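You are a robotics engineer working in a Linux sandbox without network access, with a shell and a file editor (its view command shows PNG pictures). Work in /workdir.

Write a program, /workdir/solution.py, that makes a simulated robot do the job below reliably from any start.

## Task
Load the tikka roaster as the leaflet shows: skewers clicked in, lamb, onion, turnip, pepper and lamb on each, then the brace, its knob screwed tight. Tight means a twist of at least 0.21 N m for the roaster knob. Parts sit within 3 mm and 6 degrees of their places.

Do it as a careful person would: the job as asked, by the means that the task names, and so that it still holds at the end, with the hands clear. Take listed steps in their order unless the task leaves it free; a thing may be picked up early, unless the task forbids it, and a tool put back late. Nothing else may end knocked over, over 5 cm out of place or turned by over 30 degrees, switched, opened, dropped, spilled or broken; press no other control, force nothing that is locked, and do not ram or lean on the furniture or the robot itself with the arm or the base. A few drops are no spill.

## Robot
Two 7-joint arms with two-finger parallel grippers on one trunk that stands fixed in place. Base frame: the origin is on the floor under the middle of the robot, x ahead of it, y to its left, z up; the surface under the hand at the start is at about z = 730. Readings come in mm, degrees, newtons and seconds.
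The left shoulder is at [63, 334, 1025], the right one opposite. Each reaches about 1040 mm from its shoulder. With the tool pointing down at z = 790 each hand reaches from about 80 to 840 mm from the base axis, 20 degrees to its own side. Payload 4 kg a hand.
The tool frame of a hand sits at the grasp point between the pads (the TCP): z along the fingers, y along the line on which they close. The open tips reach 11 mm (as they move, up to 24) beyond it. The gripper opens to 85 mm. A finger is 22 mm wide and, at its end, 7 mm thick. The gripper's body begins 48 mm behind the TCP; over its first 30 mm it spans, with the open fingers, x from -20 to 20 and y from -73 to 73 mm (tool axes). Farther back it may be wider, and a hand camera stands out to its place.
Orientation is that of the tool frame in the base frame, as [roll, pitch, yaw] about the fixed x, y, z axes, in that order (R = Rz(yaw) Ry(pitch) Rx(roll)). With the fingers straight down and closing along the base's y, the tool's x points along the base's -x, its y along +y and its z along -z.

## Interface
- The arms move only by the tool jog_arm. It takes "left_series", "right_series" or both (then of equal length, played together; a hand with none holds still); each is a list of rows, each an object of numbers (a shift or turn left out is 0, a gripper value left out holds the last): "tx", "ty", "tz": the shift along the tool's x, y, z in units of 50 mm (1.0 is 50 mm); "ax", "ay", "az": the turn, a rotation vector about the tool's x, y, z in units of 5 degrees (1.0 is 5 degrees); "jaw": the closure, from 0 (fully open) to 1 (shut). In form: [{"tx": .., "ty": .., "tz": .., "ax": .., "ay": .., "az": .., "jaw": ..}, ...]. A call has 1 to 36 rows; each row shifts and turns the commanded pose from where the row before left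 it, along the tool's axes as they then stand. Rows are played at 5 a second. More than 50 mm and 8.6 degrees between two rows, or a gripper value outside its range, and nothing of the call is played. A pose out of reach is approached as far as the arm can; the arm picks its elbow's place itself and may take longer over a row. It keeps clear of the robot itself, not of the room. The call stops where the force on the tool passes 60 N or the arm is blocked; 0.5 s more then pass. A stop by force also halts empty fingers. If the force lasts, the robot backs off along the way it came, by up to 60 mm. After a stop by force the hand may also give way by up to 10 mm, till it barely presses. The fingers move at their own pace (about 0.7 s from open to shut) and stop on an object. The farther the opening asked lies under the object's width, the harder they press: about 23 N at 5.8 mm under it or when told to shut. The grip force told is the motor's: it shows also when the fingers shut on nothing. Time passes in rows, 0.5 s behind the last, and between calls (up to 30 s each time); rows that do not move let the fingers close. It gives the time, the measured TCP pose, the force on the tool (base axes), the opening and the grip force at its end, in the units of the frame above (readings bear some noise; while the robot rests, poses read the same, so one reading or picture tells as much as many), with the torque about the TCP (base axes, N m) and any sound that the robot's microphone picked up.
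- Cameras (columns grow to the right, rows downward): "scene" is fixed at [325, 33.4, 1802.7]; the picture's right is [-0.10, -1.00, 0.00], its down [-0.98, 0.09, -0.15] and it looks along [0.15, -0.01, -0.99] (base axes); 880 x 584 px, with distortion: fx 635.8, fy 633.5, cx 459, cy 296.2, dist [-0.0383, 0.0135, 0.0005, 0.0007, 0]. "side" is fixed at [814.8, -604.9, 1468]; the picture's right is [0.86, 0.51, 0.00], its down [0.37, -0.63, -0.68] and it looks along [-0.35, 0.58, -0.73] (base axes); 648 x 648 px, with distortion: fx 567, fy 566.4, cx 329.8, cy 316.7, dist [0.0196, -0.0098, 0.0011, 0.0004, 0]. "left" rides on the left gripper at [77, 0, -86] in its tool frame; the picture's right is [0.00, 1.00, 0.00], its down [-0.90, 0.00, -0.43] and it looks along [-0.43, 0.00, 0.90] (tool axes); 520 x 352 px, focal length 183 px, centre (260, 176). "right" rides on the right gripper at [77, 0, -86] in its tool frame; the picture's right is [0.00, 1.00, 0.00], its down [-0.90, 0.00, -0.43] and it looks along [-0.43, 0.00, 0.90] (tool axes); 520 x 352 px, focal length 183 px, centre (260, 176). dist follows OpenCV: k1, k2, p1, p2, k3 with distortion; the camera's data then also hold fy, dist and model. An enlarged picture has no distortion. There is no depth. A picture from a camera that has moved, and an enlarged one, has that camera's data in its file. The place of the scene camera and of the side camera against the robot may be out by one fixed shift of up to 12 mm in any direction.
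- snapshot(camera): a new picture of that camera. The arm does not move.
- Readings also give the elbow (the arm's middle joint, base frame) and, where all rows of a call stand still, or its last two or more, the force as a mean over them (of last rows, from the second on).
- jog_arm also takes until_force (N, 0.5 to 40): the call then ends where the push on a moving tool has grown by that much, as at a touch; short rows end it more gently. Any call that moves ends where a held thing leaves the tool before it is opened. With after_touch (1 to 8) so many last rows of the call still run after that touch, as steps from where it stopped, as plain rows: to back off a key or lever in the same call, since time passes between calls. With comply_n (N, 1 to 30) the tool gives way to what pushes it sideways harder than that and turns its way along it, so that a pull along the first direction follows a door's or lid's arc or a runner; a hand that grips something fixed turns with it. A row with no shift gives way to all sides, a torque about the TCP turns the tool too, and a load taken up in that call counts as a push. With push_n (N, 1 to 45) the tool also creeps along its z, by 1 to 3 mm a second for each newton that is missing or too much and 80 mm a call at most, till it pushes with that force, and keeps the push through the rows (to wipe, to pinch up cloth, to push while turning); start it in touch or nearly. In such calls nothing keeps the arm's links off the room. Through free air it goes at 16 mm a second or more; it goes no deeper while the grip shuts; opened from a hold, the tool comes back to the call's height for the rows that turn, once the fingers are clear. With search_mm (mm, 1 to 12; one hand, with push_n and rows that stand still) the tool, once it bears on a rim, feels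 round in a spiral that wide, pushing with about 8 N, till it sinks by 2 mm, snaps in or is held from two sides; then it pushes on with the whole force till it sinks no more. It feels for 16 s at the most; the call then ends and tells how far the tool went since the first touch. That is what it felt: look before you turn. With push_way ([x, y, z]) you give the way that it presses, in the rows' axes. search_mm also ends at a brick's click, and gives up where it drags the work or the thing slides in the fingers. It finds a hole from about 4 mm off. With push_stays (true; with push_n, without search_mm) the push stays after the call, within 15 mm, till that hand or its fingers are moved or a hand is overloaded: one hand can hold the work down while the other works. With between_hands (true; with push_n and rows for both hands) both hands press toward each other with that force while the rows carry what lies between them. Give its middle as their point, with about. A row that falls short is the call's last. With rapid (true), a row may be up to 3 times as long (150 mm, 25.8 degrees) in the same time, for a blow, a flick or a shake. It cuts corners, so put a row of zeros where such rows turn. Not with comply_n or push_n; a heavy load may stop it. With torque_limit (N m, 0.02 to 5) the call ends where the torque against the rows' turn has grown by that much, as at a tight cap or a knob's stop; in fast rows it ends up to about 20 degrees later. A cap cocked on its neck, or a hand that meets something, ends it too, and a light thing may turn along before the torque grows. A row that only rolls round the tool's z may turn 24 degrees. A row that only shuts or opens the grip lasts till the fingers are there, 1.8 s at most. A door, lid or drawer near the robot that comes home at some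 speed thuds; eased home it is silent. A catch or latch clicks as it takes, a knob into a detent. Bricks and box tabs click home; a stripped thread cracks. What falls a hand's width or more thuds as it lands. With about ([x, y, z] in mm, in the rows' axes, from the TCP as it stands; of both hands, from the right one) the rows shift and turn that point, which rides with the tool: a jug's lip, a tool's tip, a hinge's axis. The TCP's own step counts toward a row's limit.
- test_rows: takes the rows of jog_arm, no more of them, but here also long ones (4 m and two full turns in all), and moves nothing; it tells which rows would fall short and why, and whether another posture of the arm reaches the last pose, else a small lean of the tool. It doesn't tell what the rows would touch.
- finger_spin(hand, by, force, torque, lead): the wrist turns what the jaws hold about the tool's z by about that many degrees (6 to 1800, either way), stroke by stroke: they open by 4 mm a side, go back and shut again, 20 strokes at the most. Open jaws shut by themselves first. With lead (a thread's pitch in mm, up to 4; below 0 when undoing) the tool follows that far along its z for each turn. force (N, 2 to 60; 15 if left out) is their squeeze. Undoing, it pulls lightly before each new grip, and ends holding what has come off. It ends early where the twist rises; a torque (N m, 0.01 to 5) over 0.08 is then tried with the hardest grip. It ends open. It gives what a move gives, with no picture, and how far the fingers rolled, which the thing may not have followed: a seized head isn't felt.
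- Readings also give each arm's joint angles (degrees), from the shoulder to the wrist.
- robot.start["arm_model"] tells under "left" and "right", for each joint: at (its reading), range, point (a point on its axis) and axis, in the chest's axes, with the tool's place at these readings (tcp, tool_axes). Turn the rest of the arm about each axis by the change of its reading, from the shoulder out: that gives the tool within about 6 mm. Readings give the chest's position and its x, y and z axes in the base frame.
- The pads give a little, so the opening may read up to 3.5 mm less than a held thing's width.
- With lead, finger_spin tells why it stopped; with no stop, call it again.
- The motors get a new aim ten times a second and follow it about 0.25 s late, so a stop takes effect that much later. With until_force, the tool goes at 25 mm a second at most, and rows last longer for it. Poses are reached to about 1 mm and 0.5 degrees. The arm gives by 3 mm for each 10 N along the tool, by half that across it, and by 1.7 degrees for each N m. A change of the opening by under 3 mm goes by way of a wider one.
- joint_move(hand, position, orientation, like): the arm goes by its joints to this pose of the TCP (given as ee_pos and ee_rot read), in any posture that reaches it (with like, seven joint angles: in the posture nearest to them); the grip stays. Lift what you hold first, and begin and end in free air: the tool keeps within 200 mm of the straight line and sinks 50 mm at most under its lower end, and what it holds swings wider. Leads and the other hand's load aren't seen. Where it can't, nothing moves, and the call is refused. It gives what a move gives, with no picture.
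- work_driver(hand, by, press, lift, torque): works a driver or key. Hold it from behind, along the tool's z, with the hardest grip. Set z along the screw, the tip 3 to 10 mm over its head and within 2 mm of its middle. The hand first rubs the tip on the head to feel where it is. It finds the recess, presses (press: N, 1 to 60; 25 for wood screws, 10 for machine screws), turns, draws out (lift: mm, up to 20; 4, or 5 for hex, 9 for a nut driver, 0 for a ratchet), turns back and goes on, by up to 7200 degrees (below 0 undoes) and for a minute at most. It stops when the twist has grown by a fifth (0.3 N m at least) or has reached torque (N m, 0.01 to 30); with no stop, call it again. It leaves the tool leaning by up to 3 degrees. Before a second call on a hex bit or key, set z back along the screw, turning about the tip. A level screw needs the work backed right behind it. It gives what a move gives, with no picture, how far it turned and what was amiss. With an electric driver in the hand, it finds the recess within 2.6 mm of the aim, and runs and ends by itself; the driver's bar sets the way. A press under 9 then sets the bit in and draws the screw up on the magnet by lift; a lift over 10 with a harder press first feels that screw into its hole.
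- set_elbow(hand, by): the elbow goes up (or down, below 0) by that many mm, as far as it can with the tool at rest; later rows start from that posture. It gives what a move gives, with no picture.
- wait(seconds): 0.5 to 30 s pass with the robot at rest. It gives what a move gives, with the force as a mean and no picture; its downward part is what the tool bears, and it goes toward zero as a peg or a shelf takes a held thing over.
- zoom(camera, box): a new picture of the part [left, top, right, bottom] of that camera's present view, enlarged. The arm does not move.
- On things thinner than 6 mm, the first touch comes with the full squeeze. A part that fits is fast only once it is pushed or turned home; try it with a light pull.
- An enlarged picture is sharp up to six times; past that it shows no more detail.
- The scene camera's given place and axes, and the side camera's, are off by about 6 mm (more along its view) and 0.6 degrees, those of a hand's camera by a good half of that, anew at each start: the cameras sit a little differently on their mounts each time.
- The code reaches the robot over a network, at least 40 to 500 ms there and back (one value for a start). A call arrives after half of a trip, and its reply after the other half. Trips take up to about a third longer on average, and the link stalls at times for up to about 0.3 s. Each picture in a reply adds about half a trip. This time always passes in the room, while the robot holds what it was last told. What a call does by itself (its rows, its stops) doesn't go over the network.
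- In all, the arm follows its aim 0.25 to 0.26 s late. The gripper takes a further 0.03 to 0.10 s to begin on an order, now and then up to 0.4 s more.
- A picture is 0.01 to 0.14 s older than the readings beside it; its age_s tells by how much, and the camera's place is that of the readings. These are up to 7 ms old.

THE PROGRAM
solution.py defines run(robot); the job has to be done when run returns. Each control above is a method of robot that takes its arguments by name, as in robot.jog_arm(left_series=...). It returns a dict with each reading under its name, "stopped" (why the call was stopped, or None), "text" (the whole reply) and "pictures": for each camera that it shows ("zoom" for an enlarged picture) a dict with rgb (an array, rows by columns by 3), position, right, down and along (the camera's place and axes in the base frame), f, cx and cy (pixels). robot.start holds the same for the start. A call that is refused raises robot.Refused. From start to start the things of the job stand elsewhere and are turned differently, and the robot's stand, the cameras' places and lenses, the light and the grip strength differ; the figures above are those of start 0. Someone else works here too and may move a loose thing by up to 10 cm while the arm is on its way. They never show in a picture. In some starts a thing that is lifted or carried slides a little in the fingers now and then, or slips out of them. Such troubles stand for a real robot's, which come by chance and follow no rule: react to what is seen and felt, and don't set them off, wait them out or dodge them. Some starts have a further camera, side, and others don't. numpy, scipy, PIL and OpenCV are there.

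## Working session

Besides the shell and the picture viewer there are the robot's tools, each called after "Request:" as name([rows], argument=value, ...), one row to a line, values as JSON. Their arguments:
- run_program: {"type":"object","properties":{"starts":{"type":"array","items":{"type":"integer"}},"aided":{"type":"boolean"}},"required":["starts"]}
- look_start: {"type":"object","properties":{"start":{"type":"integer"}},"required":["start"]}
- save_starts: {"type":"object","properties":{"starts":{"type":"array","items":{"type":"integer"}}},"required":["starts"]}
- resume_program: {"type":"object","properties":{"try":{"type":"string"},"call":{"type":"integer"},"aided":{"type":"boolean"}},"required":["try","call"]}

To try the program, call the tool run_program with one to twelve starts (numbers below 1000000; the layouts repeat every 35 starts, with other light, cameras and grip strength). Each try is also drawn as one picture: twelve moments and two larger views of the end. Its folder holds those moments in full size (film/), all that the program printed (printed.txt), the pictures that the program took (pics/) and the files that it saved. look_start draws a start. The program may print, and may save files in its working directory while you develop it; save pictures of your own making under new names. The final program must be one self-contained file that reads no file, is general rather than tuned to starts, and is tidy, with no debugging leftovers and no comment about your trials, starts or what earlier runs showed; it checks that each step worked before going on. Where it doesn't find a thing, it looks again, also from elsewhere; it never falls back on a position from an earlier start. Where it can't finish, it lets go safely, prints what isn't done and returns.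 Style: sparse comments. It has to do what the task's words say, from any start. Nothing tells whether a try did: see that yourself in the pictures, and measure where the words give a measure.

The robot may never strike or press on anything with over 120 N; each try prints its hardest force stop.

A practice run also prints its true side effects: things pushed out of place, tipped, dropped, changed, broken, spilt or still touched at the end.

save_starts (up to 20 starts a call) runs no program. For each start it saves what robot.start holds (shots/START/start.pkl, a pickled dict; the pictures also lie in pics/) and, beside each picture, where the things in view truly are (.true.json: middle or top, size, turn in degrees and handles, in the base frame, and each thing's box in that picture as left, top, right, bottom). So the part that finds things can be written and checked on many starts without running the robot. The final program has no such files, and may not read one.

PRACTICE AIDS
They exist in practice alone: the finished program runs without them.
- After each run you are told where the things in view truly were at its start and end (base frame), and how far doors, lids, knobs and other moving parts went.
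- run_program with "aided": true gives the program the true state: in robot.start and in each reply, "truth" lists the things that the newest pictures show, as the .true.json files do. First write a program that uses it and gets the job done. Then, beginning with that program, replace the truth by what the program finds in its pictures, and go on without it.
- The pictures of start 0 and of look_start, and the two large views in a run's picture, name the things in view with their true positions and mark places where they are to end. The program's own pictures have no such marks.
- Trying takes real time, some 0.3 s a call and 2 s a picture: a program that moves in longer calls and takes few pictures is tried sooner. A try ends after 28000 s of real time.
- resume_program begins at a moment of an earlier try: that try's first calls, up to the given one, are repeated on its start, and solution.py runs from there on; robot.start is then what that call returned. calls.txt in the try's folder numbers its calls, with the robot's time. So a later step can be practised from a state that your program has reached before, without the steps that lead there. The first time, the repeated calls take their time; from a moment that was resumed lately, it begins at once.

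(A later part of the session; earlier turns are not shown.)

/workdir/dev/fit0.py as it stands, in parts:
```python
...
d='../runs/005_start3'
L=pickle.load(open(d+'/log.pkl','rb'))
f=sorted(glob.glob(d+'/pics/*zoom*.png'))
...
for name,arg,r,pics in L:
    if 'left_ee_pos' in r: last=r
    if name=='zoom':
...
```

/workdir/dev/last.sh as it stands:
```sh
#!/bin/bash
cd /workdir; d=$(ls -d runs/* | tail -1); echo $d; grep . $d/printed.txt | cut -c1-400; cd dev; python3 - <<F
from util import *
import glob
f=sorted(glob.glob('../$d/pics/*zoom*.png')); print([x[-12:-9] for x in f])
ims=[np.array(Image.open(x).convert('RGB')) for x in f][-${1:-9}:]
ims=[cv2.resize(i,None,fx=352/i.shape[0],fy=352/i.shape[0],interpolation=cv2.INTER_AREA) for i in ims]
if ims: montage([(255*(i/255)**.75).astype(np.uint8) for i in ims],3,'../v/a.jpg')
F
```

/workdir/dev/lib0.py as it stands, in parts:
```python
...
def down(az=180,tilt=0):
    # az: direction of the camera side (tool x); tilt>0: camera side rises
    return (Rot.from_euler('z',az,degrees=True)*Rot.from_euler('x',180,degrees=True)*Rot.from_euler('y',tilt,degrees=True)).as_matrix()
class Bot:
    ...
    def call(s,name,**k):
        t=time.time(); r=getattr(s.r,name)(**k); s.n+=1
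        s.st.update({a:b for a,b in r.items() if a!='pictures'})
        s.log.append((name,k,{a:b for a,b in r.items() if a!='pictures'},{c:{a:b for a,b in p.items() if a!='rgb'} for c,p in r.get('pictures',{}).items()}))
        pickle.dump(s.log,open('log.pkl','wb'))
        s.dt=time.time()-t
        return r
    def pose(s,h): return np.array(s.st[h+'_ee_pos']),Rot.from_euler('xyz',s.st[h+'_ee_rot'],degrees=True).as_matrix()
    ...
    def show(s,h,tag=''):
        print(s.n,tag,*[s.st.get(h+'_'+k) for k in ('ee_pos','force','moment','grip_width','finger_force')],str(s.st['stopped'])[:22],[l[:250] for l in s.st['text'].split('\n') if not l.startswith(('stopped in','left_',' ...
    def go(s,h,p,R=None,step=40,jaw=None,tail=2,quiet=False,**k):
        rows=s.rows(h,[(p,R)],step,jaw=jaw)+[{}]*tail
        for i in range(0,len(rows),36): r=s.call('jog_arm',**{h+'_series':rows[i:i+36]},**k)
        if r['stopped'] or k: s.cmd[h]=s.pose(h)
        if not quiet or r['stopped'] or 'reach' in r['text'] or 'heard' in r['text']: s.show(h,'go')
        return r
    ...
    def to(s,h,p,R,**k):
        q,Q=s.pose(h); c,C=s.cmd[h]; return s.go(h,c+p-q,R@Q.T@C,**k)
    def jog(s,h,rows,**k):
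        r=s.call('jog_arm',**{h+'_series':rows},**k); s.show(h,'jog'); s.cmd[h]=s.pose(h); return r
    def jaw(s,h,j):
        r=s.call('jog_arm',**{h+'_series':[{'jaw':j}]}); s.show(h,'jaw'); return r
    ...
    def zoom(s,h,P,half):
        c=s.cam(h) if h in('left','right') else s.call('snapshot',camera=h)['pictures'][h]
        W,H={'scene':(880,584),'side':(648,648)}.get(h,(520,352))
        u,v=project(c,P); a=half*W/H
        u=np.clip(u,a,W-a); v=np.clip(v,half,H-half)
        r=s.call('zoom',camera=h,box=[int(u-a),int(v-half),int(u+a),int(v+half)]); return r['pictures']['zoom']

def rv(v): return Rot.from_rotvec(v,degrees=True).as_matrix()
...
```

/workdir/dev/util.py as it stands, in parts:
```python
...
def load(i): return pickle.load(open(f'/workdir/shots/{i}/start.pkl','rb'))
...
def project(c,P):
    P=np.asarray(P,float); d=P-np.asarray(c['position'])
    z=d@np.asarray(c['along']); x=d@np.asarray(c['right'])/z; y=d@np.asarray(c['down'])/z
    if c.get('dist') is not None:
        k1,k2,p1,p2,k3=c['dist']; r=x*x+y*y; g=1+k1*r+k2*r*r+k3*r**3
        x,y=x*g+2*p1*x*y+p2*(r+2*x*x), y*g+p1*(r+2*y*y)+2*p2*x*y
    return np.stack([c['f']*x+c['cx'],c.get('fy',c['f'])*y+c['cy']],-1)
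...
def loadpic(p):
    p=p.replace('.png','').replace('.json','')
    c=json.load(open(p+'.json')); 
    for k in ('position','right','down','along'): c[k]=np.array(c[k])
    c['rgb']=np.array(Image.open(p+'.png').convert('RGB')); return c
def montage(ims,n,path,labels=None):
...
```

Request:
run_program(starts=[3])

```text
start 3: the program ran to its end; ended at 64 s after 39 calls; force stops 0; side effects: tikka knob is still touched; picture: runs/010_start3/film.png
truly, at the start (base frame, mm): roaster base middle [557.0, 74.0, 815.0], turned -93.0 degrees; pierced lamb piece middle [580.0, 357.0, 752.0], turned -140.0 degrees; pierced lamb piece middle [675.0, 434.0, 743.0], turned 80.0 degrees; pierced lamb piece middle [340.0, 348.0, 743.0], turned 127.0 degrees; pierced onion piece middle [654.0, -103.0, 747.0], turned -26.0 degrees; pierced onion piece middle [643.0, -172.0, 747.0], turned 153.0 degrees; pierced onion piece middle [536.0, -267.0, 744.0], turned 177.0 degrees; pierced turnip piece middle [364.0, -202.0, 740.0], turned -57.0 degrees; pierced turnip piece middle [343.0, -87.0, 740.0], turned 81.0 degrees; pierced turnip piece middle [700.0, 129.0, 740.0], turned -78.0 degrees; pierced pepper piece middle [349.0, 80.0, 737.0], turned 176.0 degrees; pierced pepper piece middle [505.0, -154.0, 746.0], turned -88.0 degrees; pierced pepper piece middle [413.0, -14.0, 737.0], turned -10.0 degrees; pierced lamb piece middle [407.0, 243.0, 743.0], turned 64.0 degrees; pierced lamb piece middle [646.0, 310.0, 743.0], turned -169.0 degrees; pierced lamb piece middle [402.0, 182.0, 743.0], turned 170.0 degrees
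truly, at the end (base frame, mm): roaster base middle [504.0, 109.0, 815.0], turned -91.0 degrees; pierced lamb piece middle [580.0, 357.0, 752.0], turned -140.0 degrees; pierced lamb piece middle [675.0, 434.0, 743.0], turned 80.0 degrees; pierced lamb piece middle [340.0, 348.0, 743.0], turned 127.0 degrees; pierced onion piece middle [654.0, -103.0, 747.0], turned -26.0 degrees; pierced onion piece middle [643.0, -172.0, 747.0], turned 153.0 degrees; pierced onion piece middle [536.0, -267.0, 744.0], turned 177.0 degrees; pierced turnip piece middle [364.0, -202.0, 740.0], turned -57.0 degrees; pierced turnip piece middle [343.0, -87.0, 740.0], turned 81.0 degrees; pierced turnip piece middle [700.0, 129.0, 740.0], turned -78.0 degrees; pierced pepper piece middle [349.0, 80.0, 737.0], turned 176.0 degrees; pierced pepper piece middle [505.0, -154.0, 746.0], turned -88.0 degrees; pierced pepper piece middle [413.0, -14.0, 737.0], turned -10.0 degrees; pierced lamb piece middle [407.0, 243.0, 743.0], turned 64.0 degrees; pierced lamb piece middle [646.0, 310.0, 743.0], turned -169.0 degrees; pierced lamb piece middle [402.0, 182.0, 743.0], turned 170.0 degrees
```

```bash
cd /workdir; dev/last.sh 9; tail -1 runs/010*/calls.txt
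```

```text
runs/010_start3
8 go [725.8, 313.6, 771.7] [-0.7, 0.5, 0.7] [0.01, 0.02, -0.01] 26.5 0.0 stopped in row 7 (left []
9 jaw [726.0, 313.9, 772.3] [0.0, 0.7, 1.8] [-0.05, -0.03, -0.01] 11.8 45.0 None []
[29.05525103 -0.8901616  19.9       ]
11 go [726.0, 314.6, 791.1] [0.4, 0.9, -0.6] [0.0, 0.02, 0.01] 11.8 44.9 None []
12 go [727.5, 313.6, 892.6] [0.9, 0.4, -0.4] [-0.01, -0.02, 0.0] 11.8 44.5 None []
[-0.16, 0.12, -0.71]
17 go [528.9, 75.0, 941.1] [-0.3, -0.5, -0.4] [-0.01, 0.02, -0.02] 11.8 44.4 None []
18 go [526.6, 75.0, 932.1] [0.0, -0.7, -0.6] [0.02, 0.0, 0.01] 11.8 45.1 None []
[527.93798072  74.28169268 931.9       ]
21 go [527.6, 73.9, 925.7] [-0.1, -0.2, -0.7] [-0.02, 0.01, 0.0] 11.8 44.6 None []
22 go [527.9, 74.6, 899.0] [-0.1, 0.3, 0.0] [0.0, 0.02, 0.04] 11.8 44.7 None []
24 jaw [527.9, 74.5, 899.3] [0.0, 0.3, -0.2] [0.01, -0.01, 0.02] 26.1 0.0 None []
25 go [526.3, 74.4, 970.9] [0.4, 0.2, 0.0] [-0.02, 0.02, 0.01] 26.1 0.0 None []
30 go [697.2, 40.8, 755.3] [-0.5, -0.4, 1.0] [0.03, -0.05, 0.01] 55.0 0.1 None []
31 jaw [697.2, 40.8, 755.5] [-0.3, 0.4, 0.1] [-0.01, -0.01, -0.02] 31.4 44.7 None []
36 go [557.7, 72.6, 938.1] [0.2, -0.5, 0.3] [-0.02, -0.02, 0.0] 31.4 45.0 None []
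37 go [557.0, 74.0, 929.1] [-0.4, -0.7, -0.3] [-0.02, -0.04, 0.04] 31.4 45.3 None []
39 go [558.0, 73.1, 915.0] [-0.4, -0.3, -0.8] [0.01, 0.03, 0.04] 31.4 44.5 None []
['009', '013', '018', '024', '025', '029', '036', '040', '047']
39 63.9 s jog_arm
```

View /workdir/v/a.jpg

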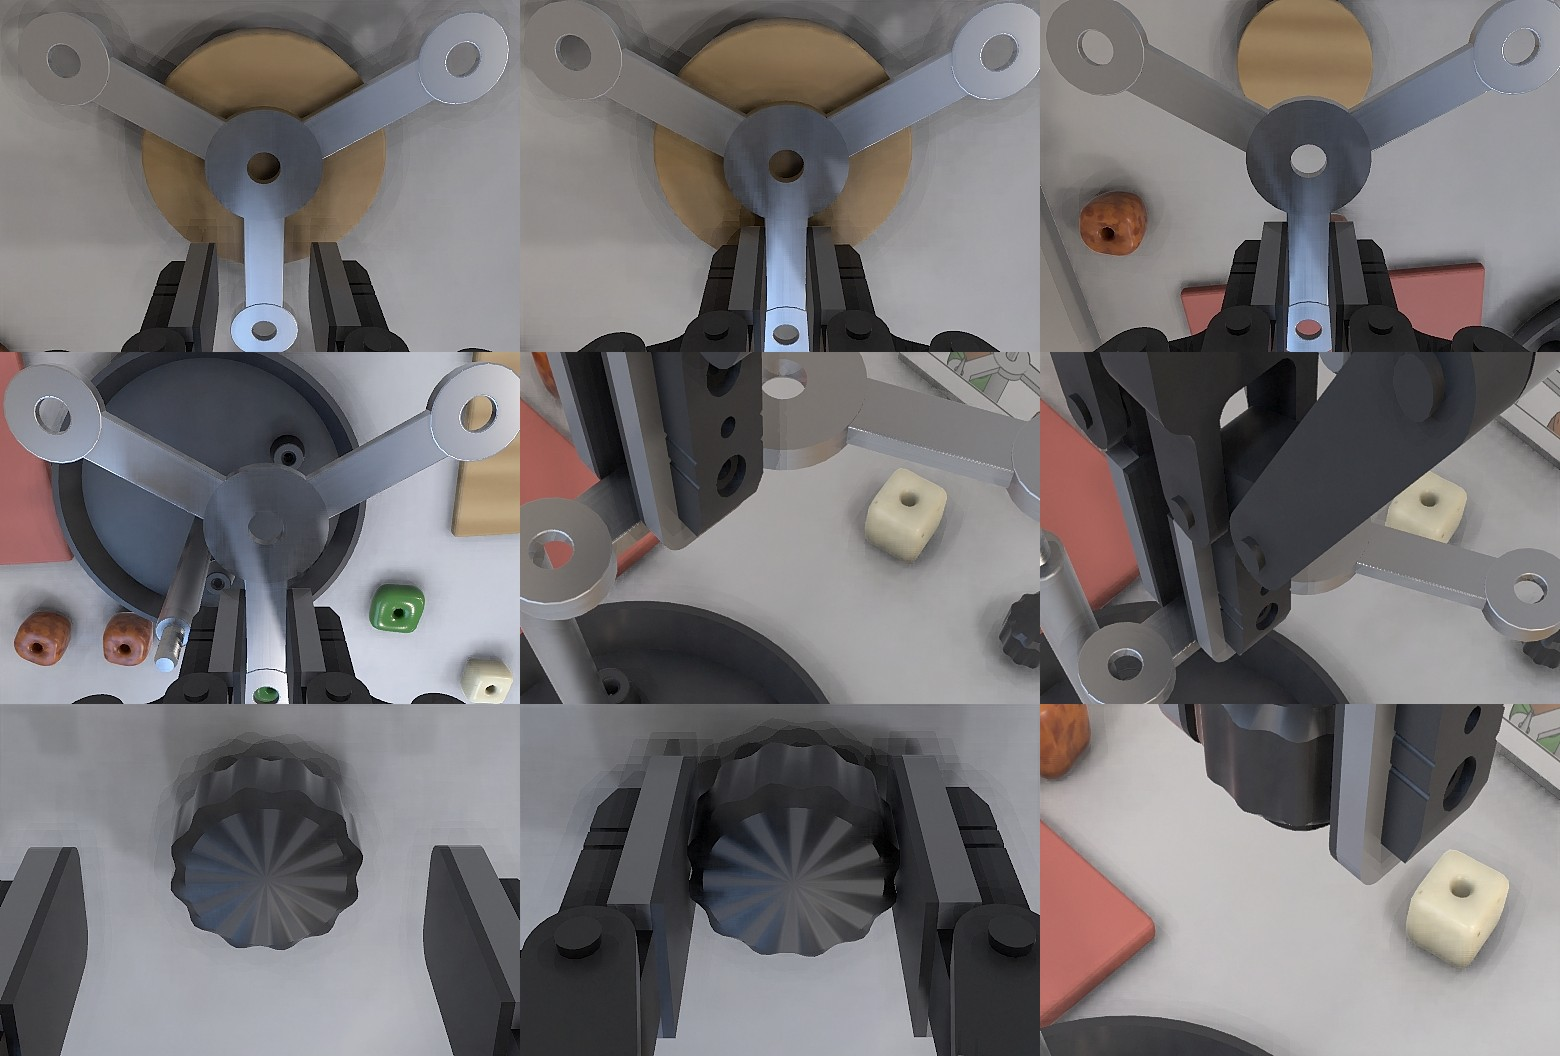

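```bash
cd /workdir; ls runs/010_start3/film; head -16 runs/010_start3/calls.txt | tr '\n' ';'; cd dev; python3 - <<'E'
from util import *
import glob
f=sorted(glob.glob('../runs/010_start3/film/*.png'))
ims=[np.array(Image.open(x).convert('RGB')) for x in f[:8]]; print(ims[0].shape)
montage([cv2.resize(i,None,fx=440/i.shape[1],fy=440/i.shape[1],interpolation=cv2.INTER_AREA) for i in ims],4,'../v/a.jpg',[x.split('/')[-1] for x in f])
E
```

```text
00_0s.png
01_6s.png
02_13s.png
03_19s.png
04_26s.png
05_32s.png
06_40s.png
07_46s.png
08_52s.png
09_58s.png
10_64s.png
11_64s.png
1 3.2 s jog_arm;2 6.0 s jog_arm;3 9.5 s jog_arm;4 12.7 s jog_arm;5 14.7 s jog_arm;6 16.4 s jog_arm;7 16.4 s zoom;8 18.6 s jog_arm;9 19.8 s jog_arm;10 19.9 s zoom;11 21.8 s jog_arm;12 23.4 s jog_arm;13 26.0 s wait;14 26.1 s zoom;15 28.1 s jog_arm;16 30.1 s jog_arm;(400, 640, 3)
```

View /workdir/v/a.jpg

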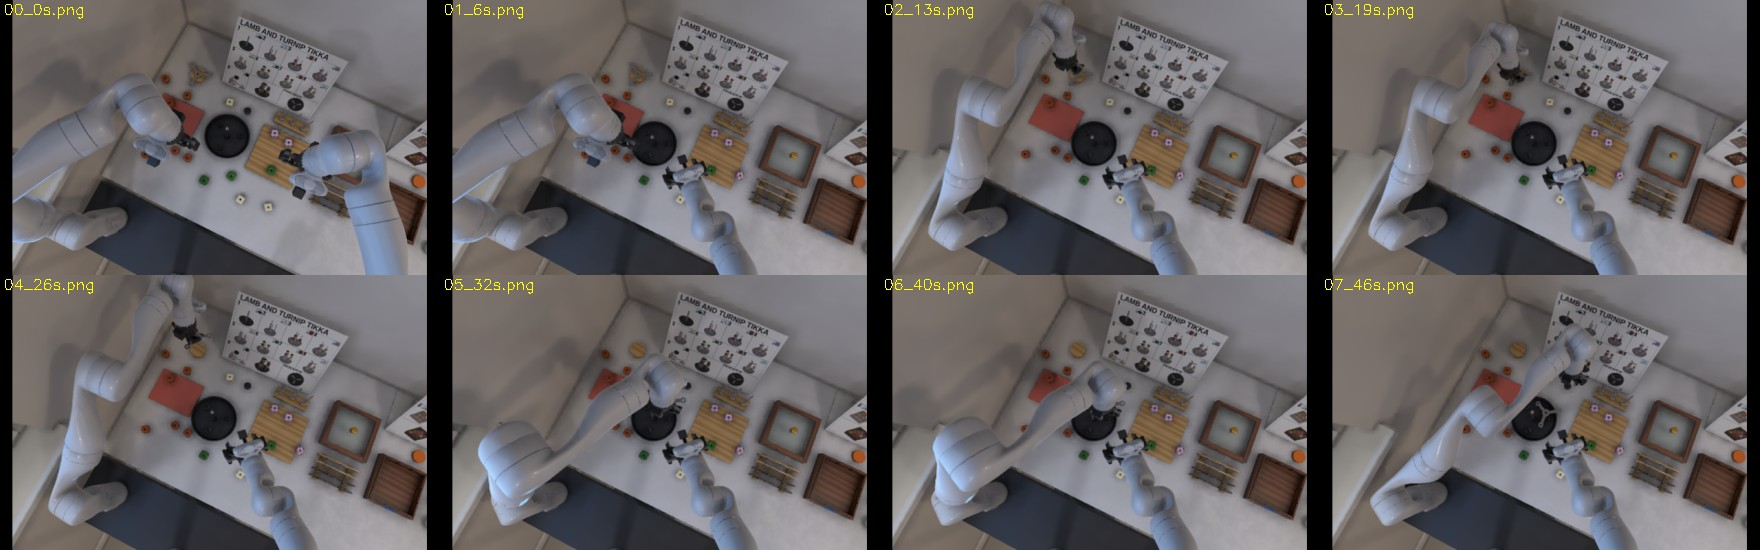

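```bash
cd /workdir; sed -i 's/l\[:250\]/l[:450]/' dev/lib0.py; cat dev/lib0.py > solution.py; cat >> solution.py <<'E'
def run(robot):
    b=Bot(robot); h='left'; q=dict(quiet=True)
    B=np.array([504,109,0]); R=down(0); T=lambda z:B+Z*(z+25.5)+[1,0,0]
    p,Q=b.pose(h); b.to(h,p+Z*40,R,**q)
    b.to(h,T(930),R,**q); b.to(h,T(912),R,step=6); b.to(h,T(904),R,step=3); b.zoom('right',B+Z*900,40); b.zoom(h,B+Z*760,90)
    b.to(h,T(890),R,step=1,until_force=4)
    b.jog(h,[{}]*3,push_n=6,search_mm=3);  b.zoom('right',B+Z*900,40)
    for i in range(3):
        b.call('finger_spin',hand=h,by=1800,force=15,torque=0.3,lead=1.25); b.show(h,'spin'); print(b.st['left_ee_rot'],b.st['t'],b.dt)
        b.zoom('right',B+Z*900,40); b.zoom(h,B+Z*760,90)
    print('\n'*3000)
E
```

```text
(no output)
```

Request:
resume_program(try="010_start3", call=39)

```text
start 3: the program ran to its end; ended at 270 s after 18 calls; force stops 0; side effects: none; picture: runs/011_start3/film.png
truly, at the start (base frame, mm): roaster base middle [557.0, 74.0, 815.0], turned -93.0 degrees; pierced lamb piece middle [580.0, 357.0, 752.0], turned -140.0 degrees; pierced lamb piece middle [675.0, 434.0, 743.0], turned 80.0 degrees; pierced lamb piece middle [340.0, 348.0, 743.0], turned 127.0 degrees; pierced onion piece middle [654.0, -103.0, 747.0], turned -26.0 degrees; pierced onion piece middle [643.0, -172.0, 747.0], turned 153.0 degrees; pierced onion piece middle [536.0, -267.0, 744.0], turned 177.0 degrees; pierced turnip piece middle [364.0, -202.0, 740.0], turned -57.0 degrees; pierced turnip piece middle [343.0, -87.0, 740.0], turned 81.0 degrees; pierced turnip piece middle [700.0, 129.0, 740.0], turned -78.0 degrees; pierced pepper piece middle [349.0, 80.0, 737.0],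 turned 176.0 degrees; pierced pepper piece middle [505.0, -154.0, 746.0], turned -88.0 degrees; pierced pepper piece middle [413.0, -14.0, 737.0], turned -10.0 degrees; pierced lamb piece middle [407.0, 243.0, 743.0], turned 64.0 degrees; pierced lamb piece middle [646.0, 310.0, 743.0], turned -169.0 degrees; pierced lamb piece middle [402.0, 182.0, 743.0], turned 170.0 degrees
truly, at the end (base frame, mm): roaster base middle [501.0, 116.0, 815.0], turned -96.0 degrees; pierced lamb piece middle [580.0, 357.0, 752.0], turned -140.0 degrees; pierced lamb piece middle [675.0, 434.0, 743.0], turned 80.0 degrees; pierced lamb piece middle [340.0, 348.0, 743.0], turned 127.0 degrees; pierced onion piece middle [654.0, -103.0, 747.0], turned -26.0 degrees; pierced onion piece middle [643.0, -172.0, 747.0], turned 153.0 degrees; pierced onion piece middle [536.0, -267.0, 744.0], turned 177.0 degrees; pierced turnip piece middle [364.0, -202.0, 740.0], turned -57.0 degrees; pierced turnip piece middle [343.0, -87.0, 740.0], turned 81.0 degrees; pierced turnip piece middle [700.0, 129.0, 740.0], turned -78.0 degrees; pierced pepper piece middle [349.0, 80.0, 737.0], turned 176.0 degrees; pierced pepper piece middle [505.0, -154.0, 746.0], turned -88.0 degrees; pierced pepper piece middle [413.0, -14.0, 737.0], turned -10.0 degrees; pierced lamb piece middle [407.0, 243.0, 743.0], turned 64.0 degrees; pierced lamb piece middle [646.0, 310.0, 743.0], turned -169.0 degrees; pierced lamb piece middle [402.0, 182.0, 743.0], turned 170.0 degrees
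```

```bash
cd /workdir; sed -i 's/-c1-400/-c1-700/' dev/last.sh; dev/last.sh 9
```

```text
runs/011_start3
3 go [507.5, 110.4, 940.1] [-0.2, -0.5, 0.8] [0.02, -0.01, 0.01] 31.7 44.6 None []
4 go [505.0, 109.1, 930.4] [0.2, 0.1, 0.0] [0.03, -0.01, 0.01] 31.7 45.0 None []
7 go [505.5, 109.7, 919.2] [-0.4, -0.4, 0.1] [-0.04, 0.03, -0.03] 31.7 44.8 stopped in row 12 (lef []
8 jog [501.4, 115.6, 919.1] [-1.0, -0.1, 6.1] [-0.01, 0.06, 0.01] 31.6 44.6 None ['the left tool went since the first touch: [-4.0, 5.8, -0.1]']
10 spin [500.4, 115.5, 917.6] [0.0, -0.9, 0.2] [0.01, -0.02, 0.01] 47.5 0.0 None ['fingers rolled: 950.0', 'strokes: 6']
[-179.8, 0.4, 131.2] 155.2 44.1779990196228
13 spin [500.6, 114.6, 915.4] [-0.4, -0.2, -0.3] [-0.02, -0.01, 0.01] 47.5 0.1 None ['fingers rolled: 720.0', 'strokes: 5']
[179.2, 0.1, 131.0] 215.2 44.721598386764526
16 spin [500.4, 114.9, 914.3] [-0.4, -0.8, 0.6] [-0.01, 0.02, 0.01] 47.5 0.1 the twist at the wrist ['fingers rolled: 476.0', 'strokes: 5', 'stopped: the twist at the wrist rose to the torque asked for']
[-179.8, 0.5, -120.0] 269.7 39.53010654449463
['056', '057', '061', '064', '065', '068', '069', '072', '073']
```

View /workdir/v/a.jpg

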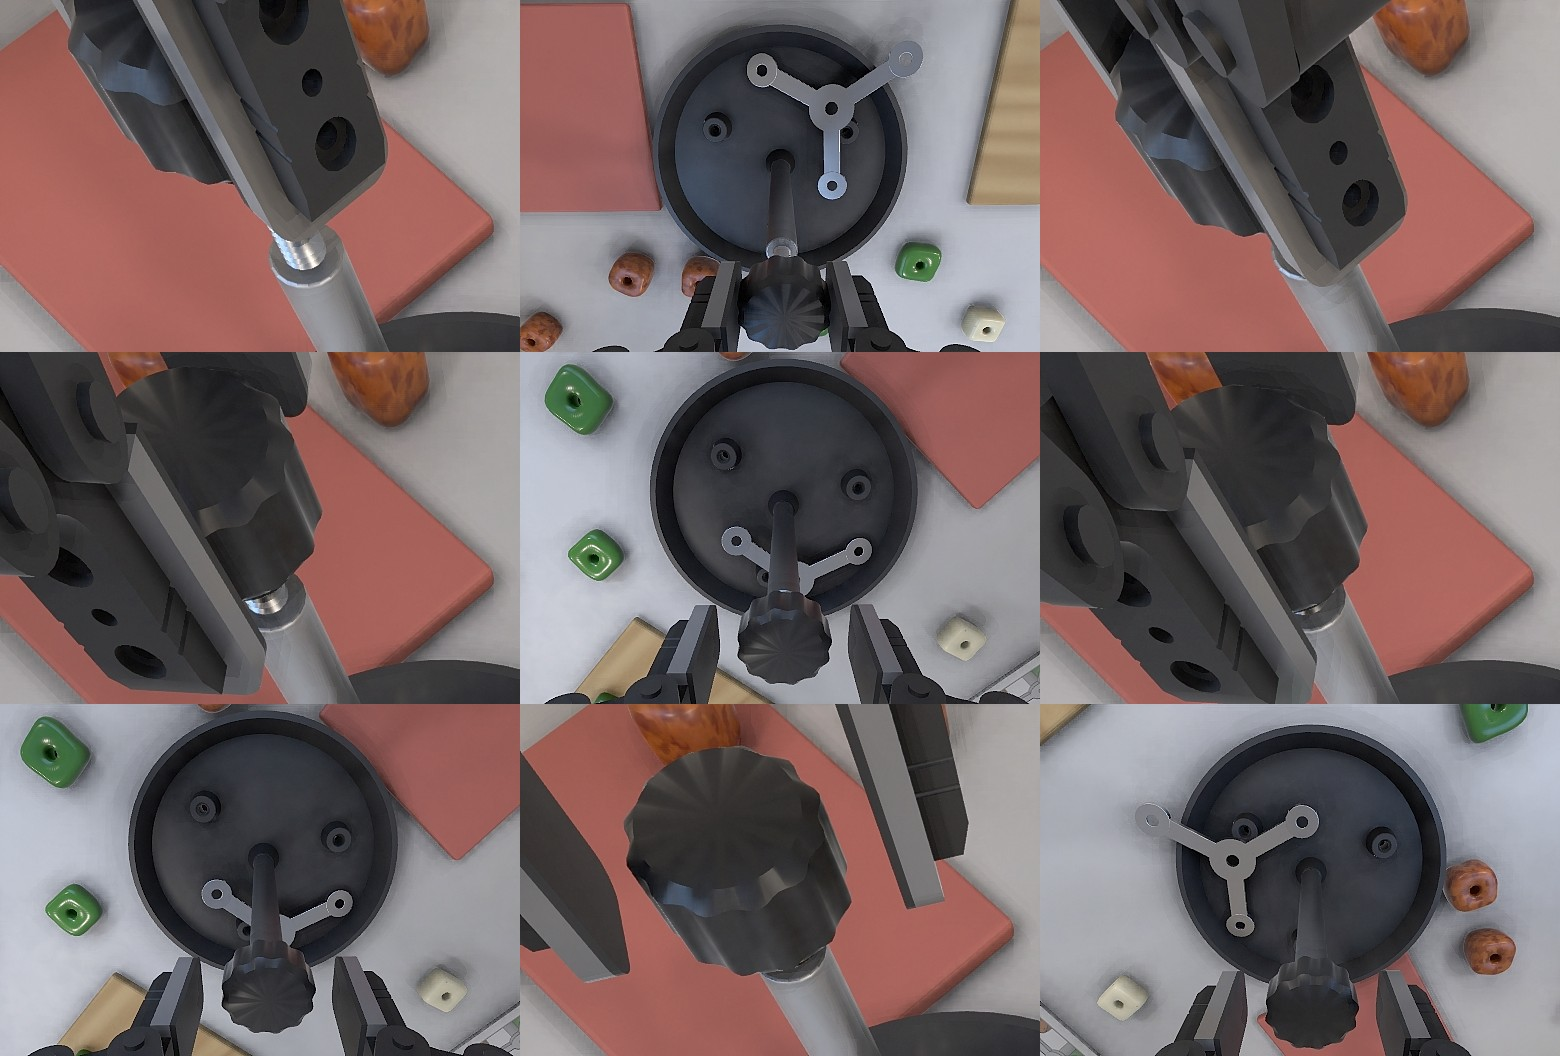

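```bash
cd /workdir; cat dev/lib0.py > solution.py; cat >> solution.py <<'E'
def run(robot):
    b=Bot(robot); h='right'; q=dict(quiet=True)
    b.go('left',[330,330,1050],down(250),**q)
    c=robot.start['pictures']['scene']; x,y=c['position'][:2]
    for R,w in ((np.array([[0,1,0],[0,0,1],[1,0,0]]).T,0),(np.array([[0,0,1],[0,-1,0],[1,0,0]]).T,0),(np.array([[0,0,1],[0,-1,0],[1,0,0]]).T,.45),(np.array([[0,0,1],[0,-1,0],[1,0,0]]).T,.8)):
        R=rv([0,0,50])@R
        if w==0: b.call('joint_move',hand=h,position=[x+80,y+80,1100],orientation=Rot.from_matrix(R).as_euler('xyz',degrees=True).tolist()); b.show(h)
        b.jaw(h,w); b.call('wait',seconds=.5); p,Q=b.pose(h); b.zoom('scene',p-Q[:,2]*120,130)
    b.call('joint_move',hand=h,position=[330,-330,1000],orientation=[180,0,90]); b.show(h)
    b.call('snapshot',camera='scene')
    b.call('joint_move',hand=h,position=[680,-100,960],orientation=Rot.from_matrix(down(0,60)).as_euler('xyz',degrees=True).tolist()); b.show(h); b.call('wait',seconds=.5)
    b.call('snapshot',camera=h); b.zoom(h,[805,-135,775],35); b.zoom(h,[810,0,780],35)
    print('\n'*3000)
E
```

```text
(no output)
```

Request:
run_program(starts=[3])

```text
start 3: the program ran to its end; ended at 43 s after 26 calls; force stops 0; side effects: none; picture: runs/012_start3/film.png
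truly, at the start (base frame, mm): roaster base middle [557.0, 74.0, 815.0], turned -93.0 degrees; pierced lamb piece middle [580.0, 357.0, 752.0], turned -140.0 degrees; pierced lamb piece middle [675.0, 434.0, 743.0], turned 80.0 degrees; pierced lamb piece middle [340.0, 348.0, 743.0], turned 127.0 degrees; pierced onion piece middle [654.0, -103.0, 747.0], turned -26.0 degrees; pierced onion piece middle [643.0, -172.0, 747.0], turned 153.0 degrees; pierced onion piece middle [536.0, -267.0, 744.0], turned 177.0 degrees; pierced turnip piece middle [364.0, -202.0, 740.0], turned -57.0 degrees; pierced turnip piece middle [343.0, -87.0, 740.0], turned 81.0 degrees; pierced turnip piece middle [700.0, 129.0, 740.0], turned -78.0 degrees; pierced pepper piece middle [349.0, 80.0, 737.0], turned 176.0 degrees; pierced pepper piece middle [505.0, -154.0, 746.0], turned -88.0 degrees; pierced pepper piece middle [413.0, -14.0, 737.0], turned -10.0 degrees; pierced lamb piece middle [407.0, 243.0, 743.0], turned 64.0 degrees; pierced lamb piece middle [646.0, 310.0, 743.0], turned -169.0 degrees; pierced lamb piece middle [402.0, 182.0, 743.0], turned 170.0 degrees
truly, at the end (base frame, mm): roaster base middle [557.0, 74.0, 815.0], turned -93.0 degrees; pierced lamb piece middle [580.0, 357.0, 752.0], turned -140.0 degrees; pierced lamb piece middle [675.0, 434.0, 743.0], turned 80.0 degrees; pierced lamb piece middle [340.0, 348.0, 743.0], turned 127.0 degrees; pierced onion piece middle [654.0, -103.0, 747.0], turned -26.0 degrees; pierced onion piece middle [643.0, -172.0, 747.0], turned 153.0 degrees; pierced onion piece middle [536.0, -267.0, 744.0], turned 177.0 degrees; pierced turnip piece middle [364.0, -202.0, 740.0], turned -57.0 degrees; pierced turnip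 piece middle [343.0, -87.0, 740.0], turned 81.0 degrees; pierced turnip piece middle [700.0, 129.0, 740.0], turned -78.0 degrees; pierced pepper piece middle [349.0, 80.0, 737.0], turned 176.0 degrees; pierced pepper piece middle [505.0, -154.0, 746.0], turned -88.0 degrees; pierced pepper piece middle [413.0, -14.0, 737.0], turned -10.0 degrees; pierced lamb piece middle [407.0, 243.0, 743.0], turned 64.0 degrees; pierced lamb piece middle [646.0, 310.0, 743.0], turned -169.0 degrees; pierced lamb piece middle [402.0, 182.0, 743.0], turned 170.0 degrees
```

```bash
cd /workdir; d=$(ls -d runs/* | tail -1); grep . $d/printed.txt | cut -c1-300; ls $d/pics/*png | tr '\n' ' '; cd dev; python3 - <<E
from util import *
import glob
from scipy.spatial.transform import Rotation as Rot
d='../$d'; L=pickle.load(open(d+'/log.pkl','rb')); f=sorted(glob.glob(d+'/pics/*zoom*.png')); k=0; ims=[]
for name,arg,r,pics in L:
    if 'left_ee_pos' in r: last=r
    if name=='zoom' and k<4:
        c=loadpic(f[k]); p=np.array(last['right_ee_pos']); R=Rot.from_euler('xyz',last['right_ee_rot'],degrees=True).as_matrix()
        A,Zz=np.meshgrid(np.arange(-110,110,.5),np.arange(-260,40,.5))
        uv=project(c,p+A[...,None]*R[:,0 if k==0 else 1]+Zz[...,None]*R[:,2]).astype(np.float32)-.5
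        im=cv2.remap(c['rgb'],uv[...,0],uv[...,1],1); im=(255*(im/255)**.6).astype(np.uint8)
        for v in range(-260,40,20): cv2.line(im,(0,(v+260)*2),(440,(v+260)*2),(255,255,0) if v==0 else (0,200,255),1); cv2.putText(im,str(v),(0,(v+260)*2),0,.4,(255,0,0))
        for v in range(-100,110,20): cv2.line(im,((v+110)*2,0),((v+110)*2,600),(255,255,0) if v==0 else (0,200,255),1); cv2.putText(im,str(v),((v+110)*2,596),0,.4,(255,0,0))
        ims.append(im); k+=1
montage(ims,4,'../v/a.jpg'); montage([loadpic(x)['rgb'] for x in f[4:]+sorted(glob.glob(d+'/pics/*right.png'))[-1:]],3,'../v/b.jpg')
E
```

```text
2  [446.3, 64.7, 1100.1] [-0.5, -0.4, 0.2] [0.01, 0.01, -0.04] 85.2 0.1 None []
3 jaw [446.4, 64.5, 1100.0] [-0.5, 0.7, 1.0] [0.0, -0.04, 0.0] 85.2 0.0 None []
<frozen runpy>:88: UserWarning: Gimbal lock detected. Setting third angle to zero since it is not possible to uniquely determine all angles.
7  [446.7, 64.1, 1100.2] [0.2, -0.3, -0.3] [-0.01, 0.02, 0.03] 85.2 0.1 None []
8 jaw [446.7, 64.2, 1100.2] [0.2, 0.4, -0.2] [0.01, 0.01, 0.04] 85.2 0.1 None []
12 jaw [446.7, 64.1, 1100.2] [-0.5, 0.1, 0.8] [-0.01, -0.02, 0.02] 47.3 0.0 None []
16 jaw [446.7, 64.2, 1100.2] [-0.9, 0.2, -0.6] [-0.02, 0.01, -0.02] 17.2 0.0 None []
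20  [330.0, -330.3, 1000.2] [0.3, 0.2, -0.6] [-0.01, -0.01, -0.04] 17.2 0.0 None []
22  [679.9, -100.1, 959.6] [-0.4, -0.8, 0.6] [0.01, 0.02, 0.02] 17.2 0.0 None []
runs/012_start3/pics/000_left.png runs/012_start3/pics/000_right.png runs/012_start3/pics/000_scene.png runs/012_start3/pics/000_side.png runs/012_start3/pics/006_scene.png runs/012_start3/pics/007_zoom.png runs/012_start3/pics/012_scene.png runs/012_start3/pics/013_zoom.png runs/012_start3/pics/016_scene.png runs/012_start3/pics/017_zoom.png runs/012_start3/pics/020_scene.png runs/012_start3/pics/021_zoom.png runs/012_start3/pics/024_scene.png runs/012_start3/pics/028_right.png runs/012_start3/pics/029_zoom.png runs/012_start3/pics/030_zoom.png 
```

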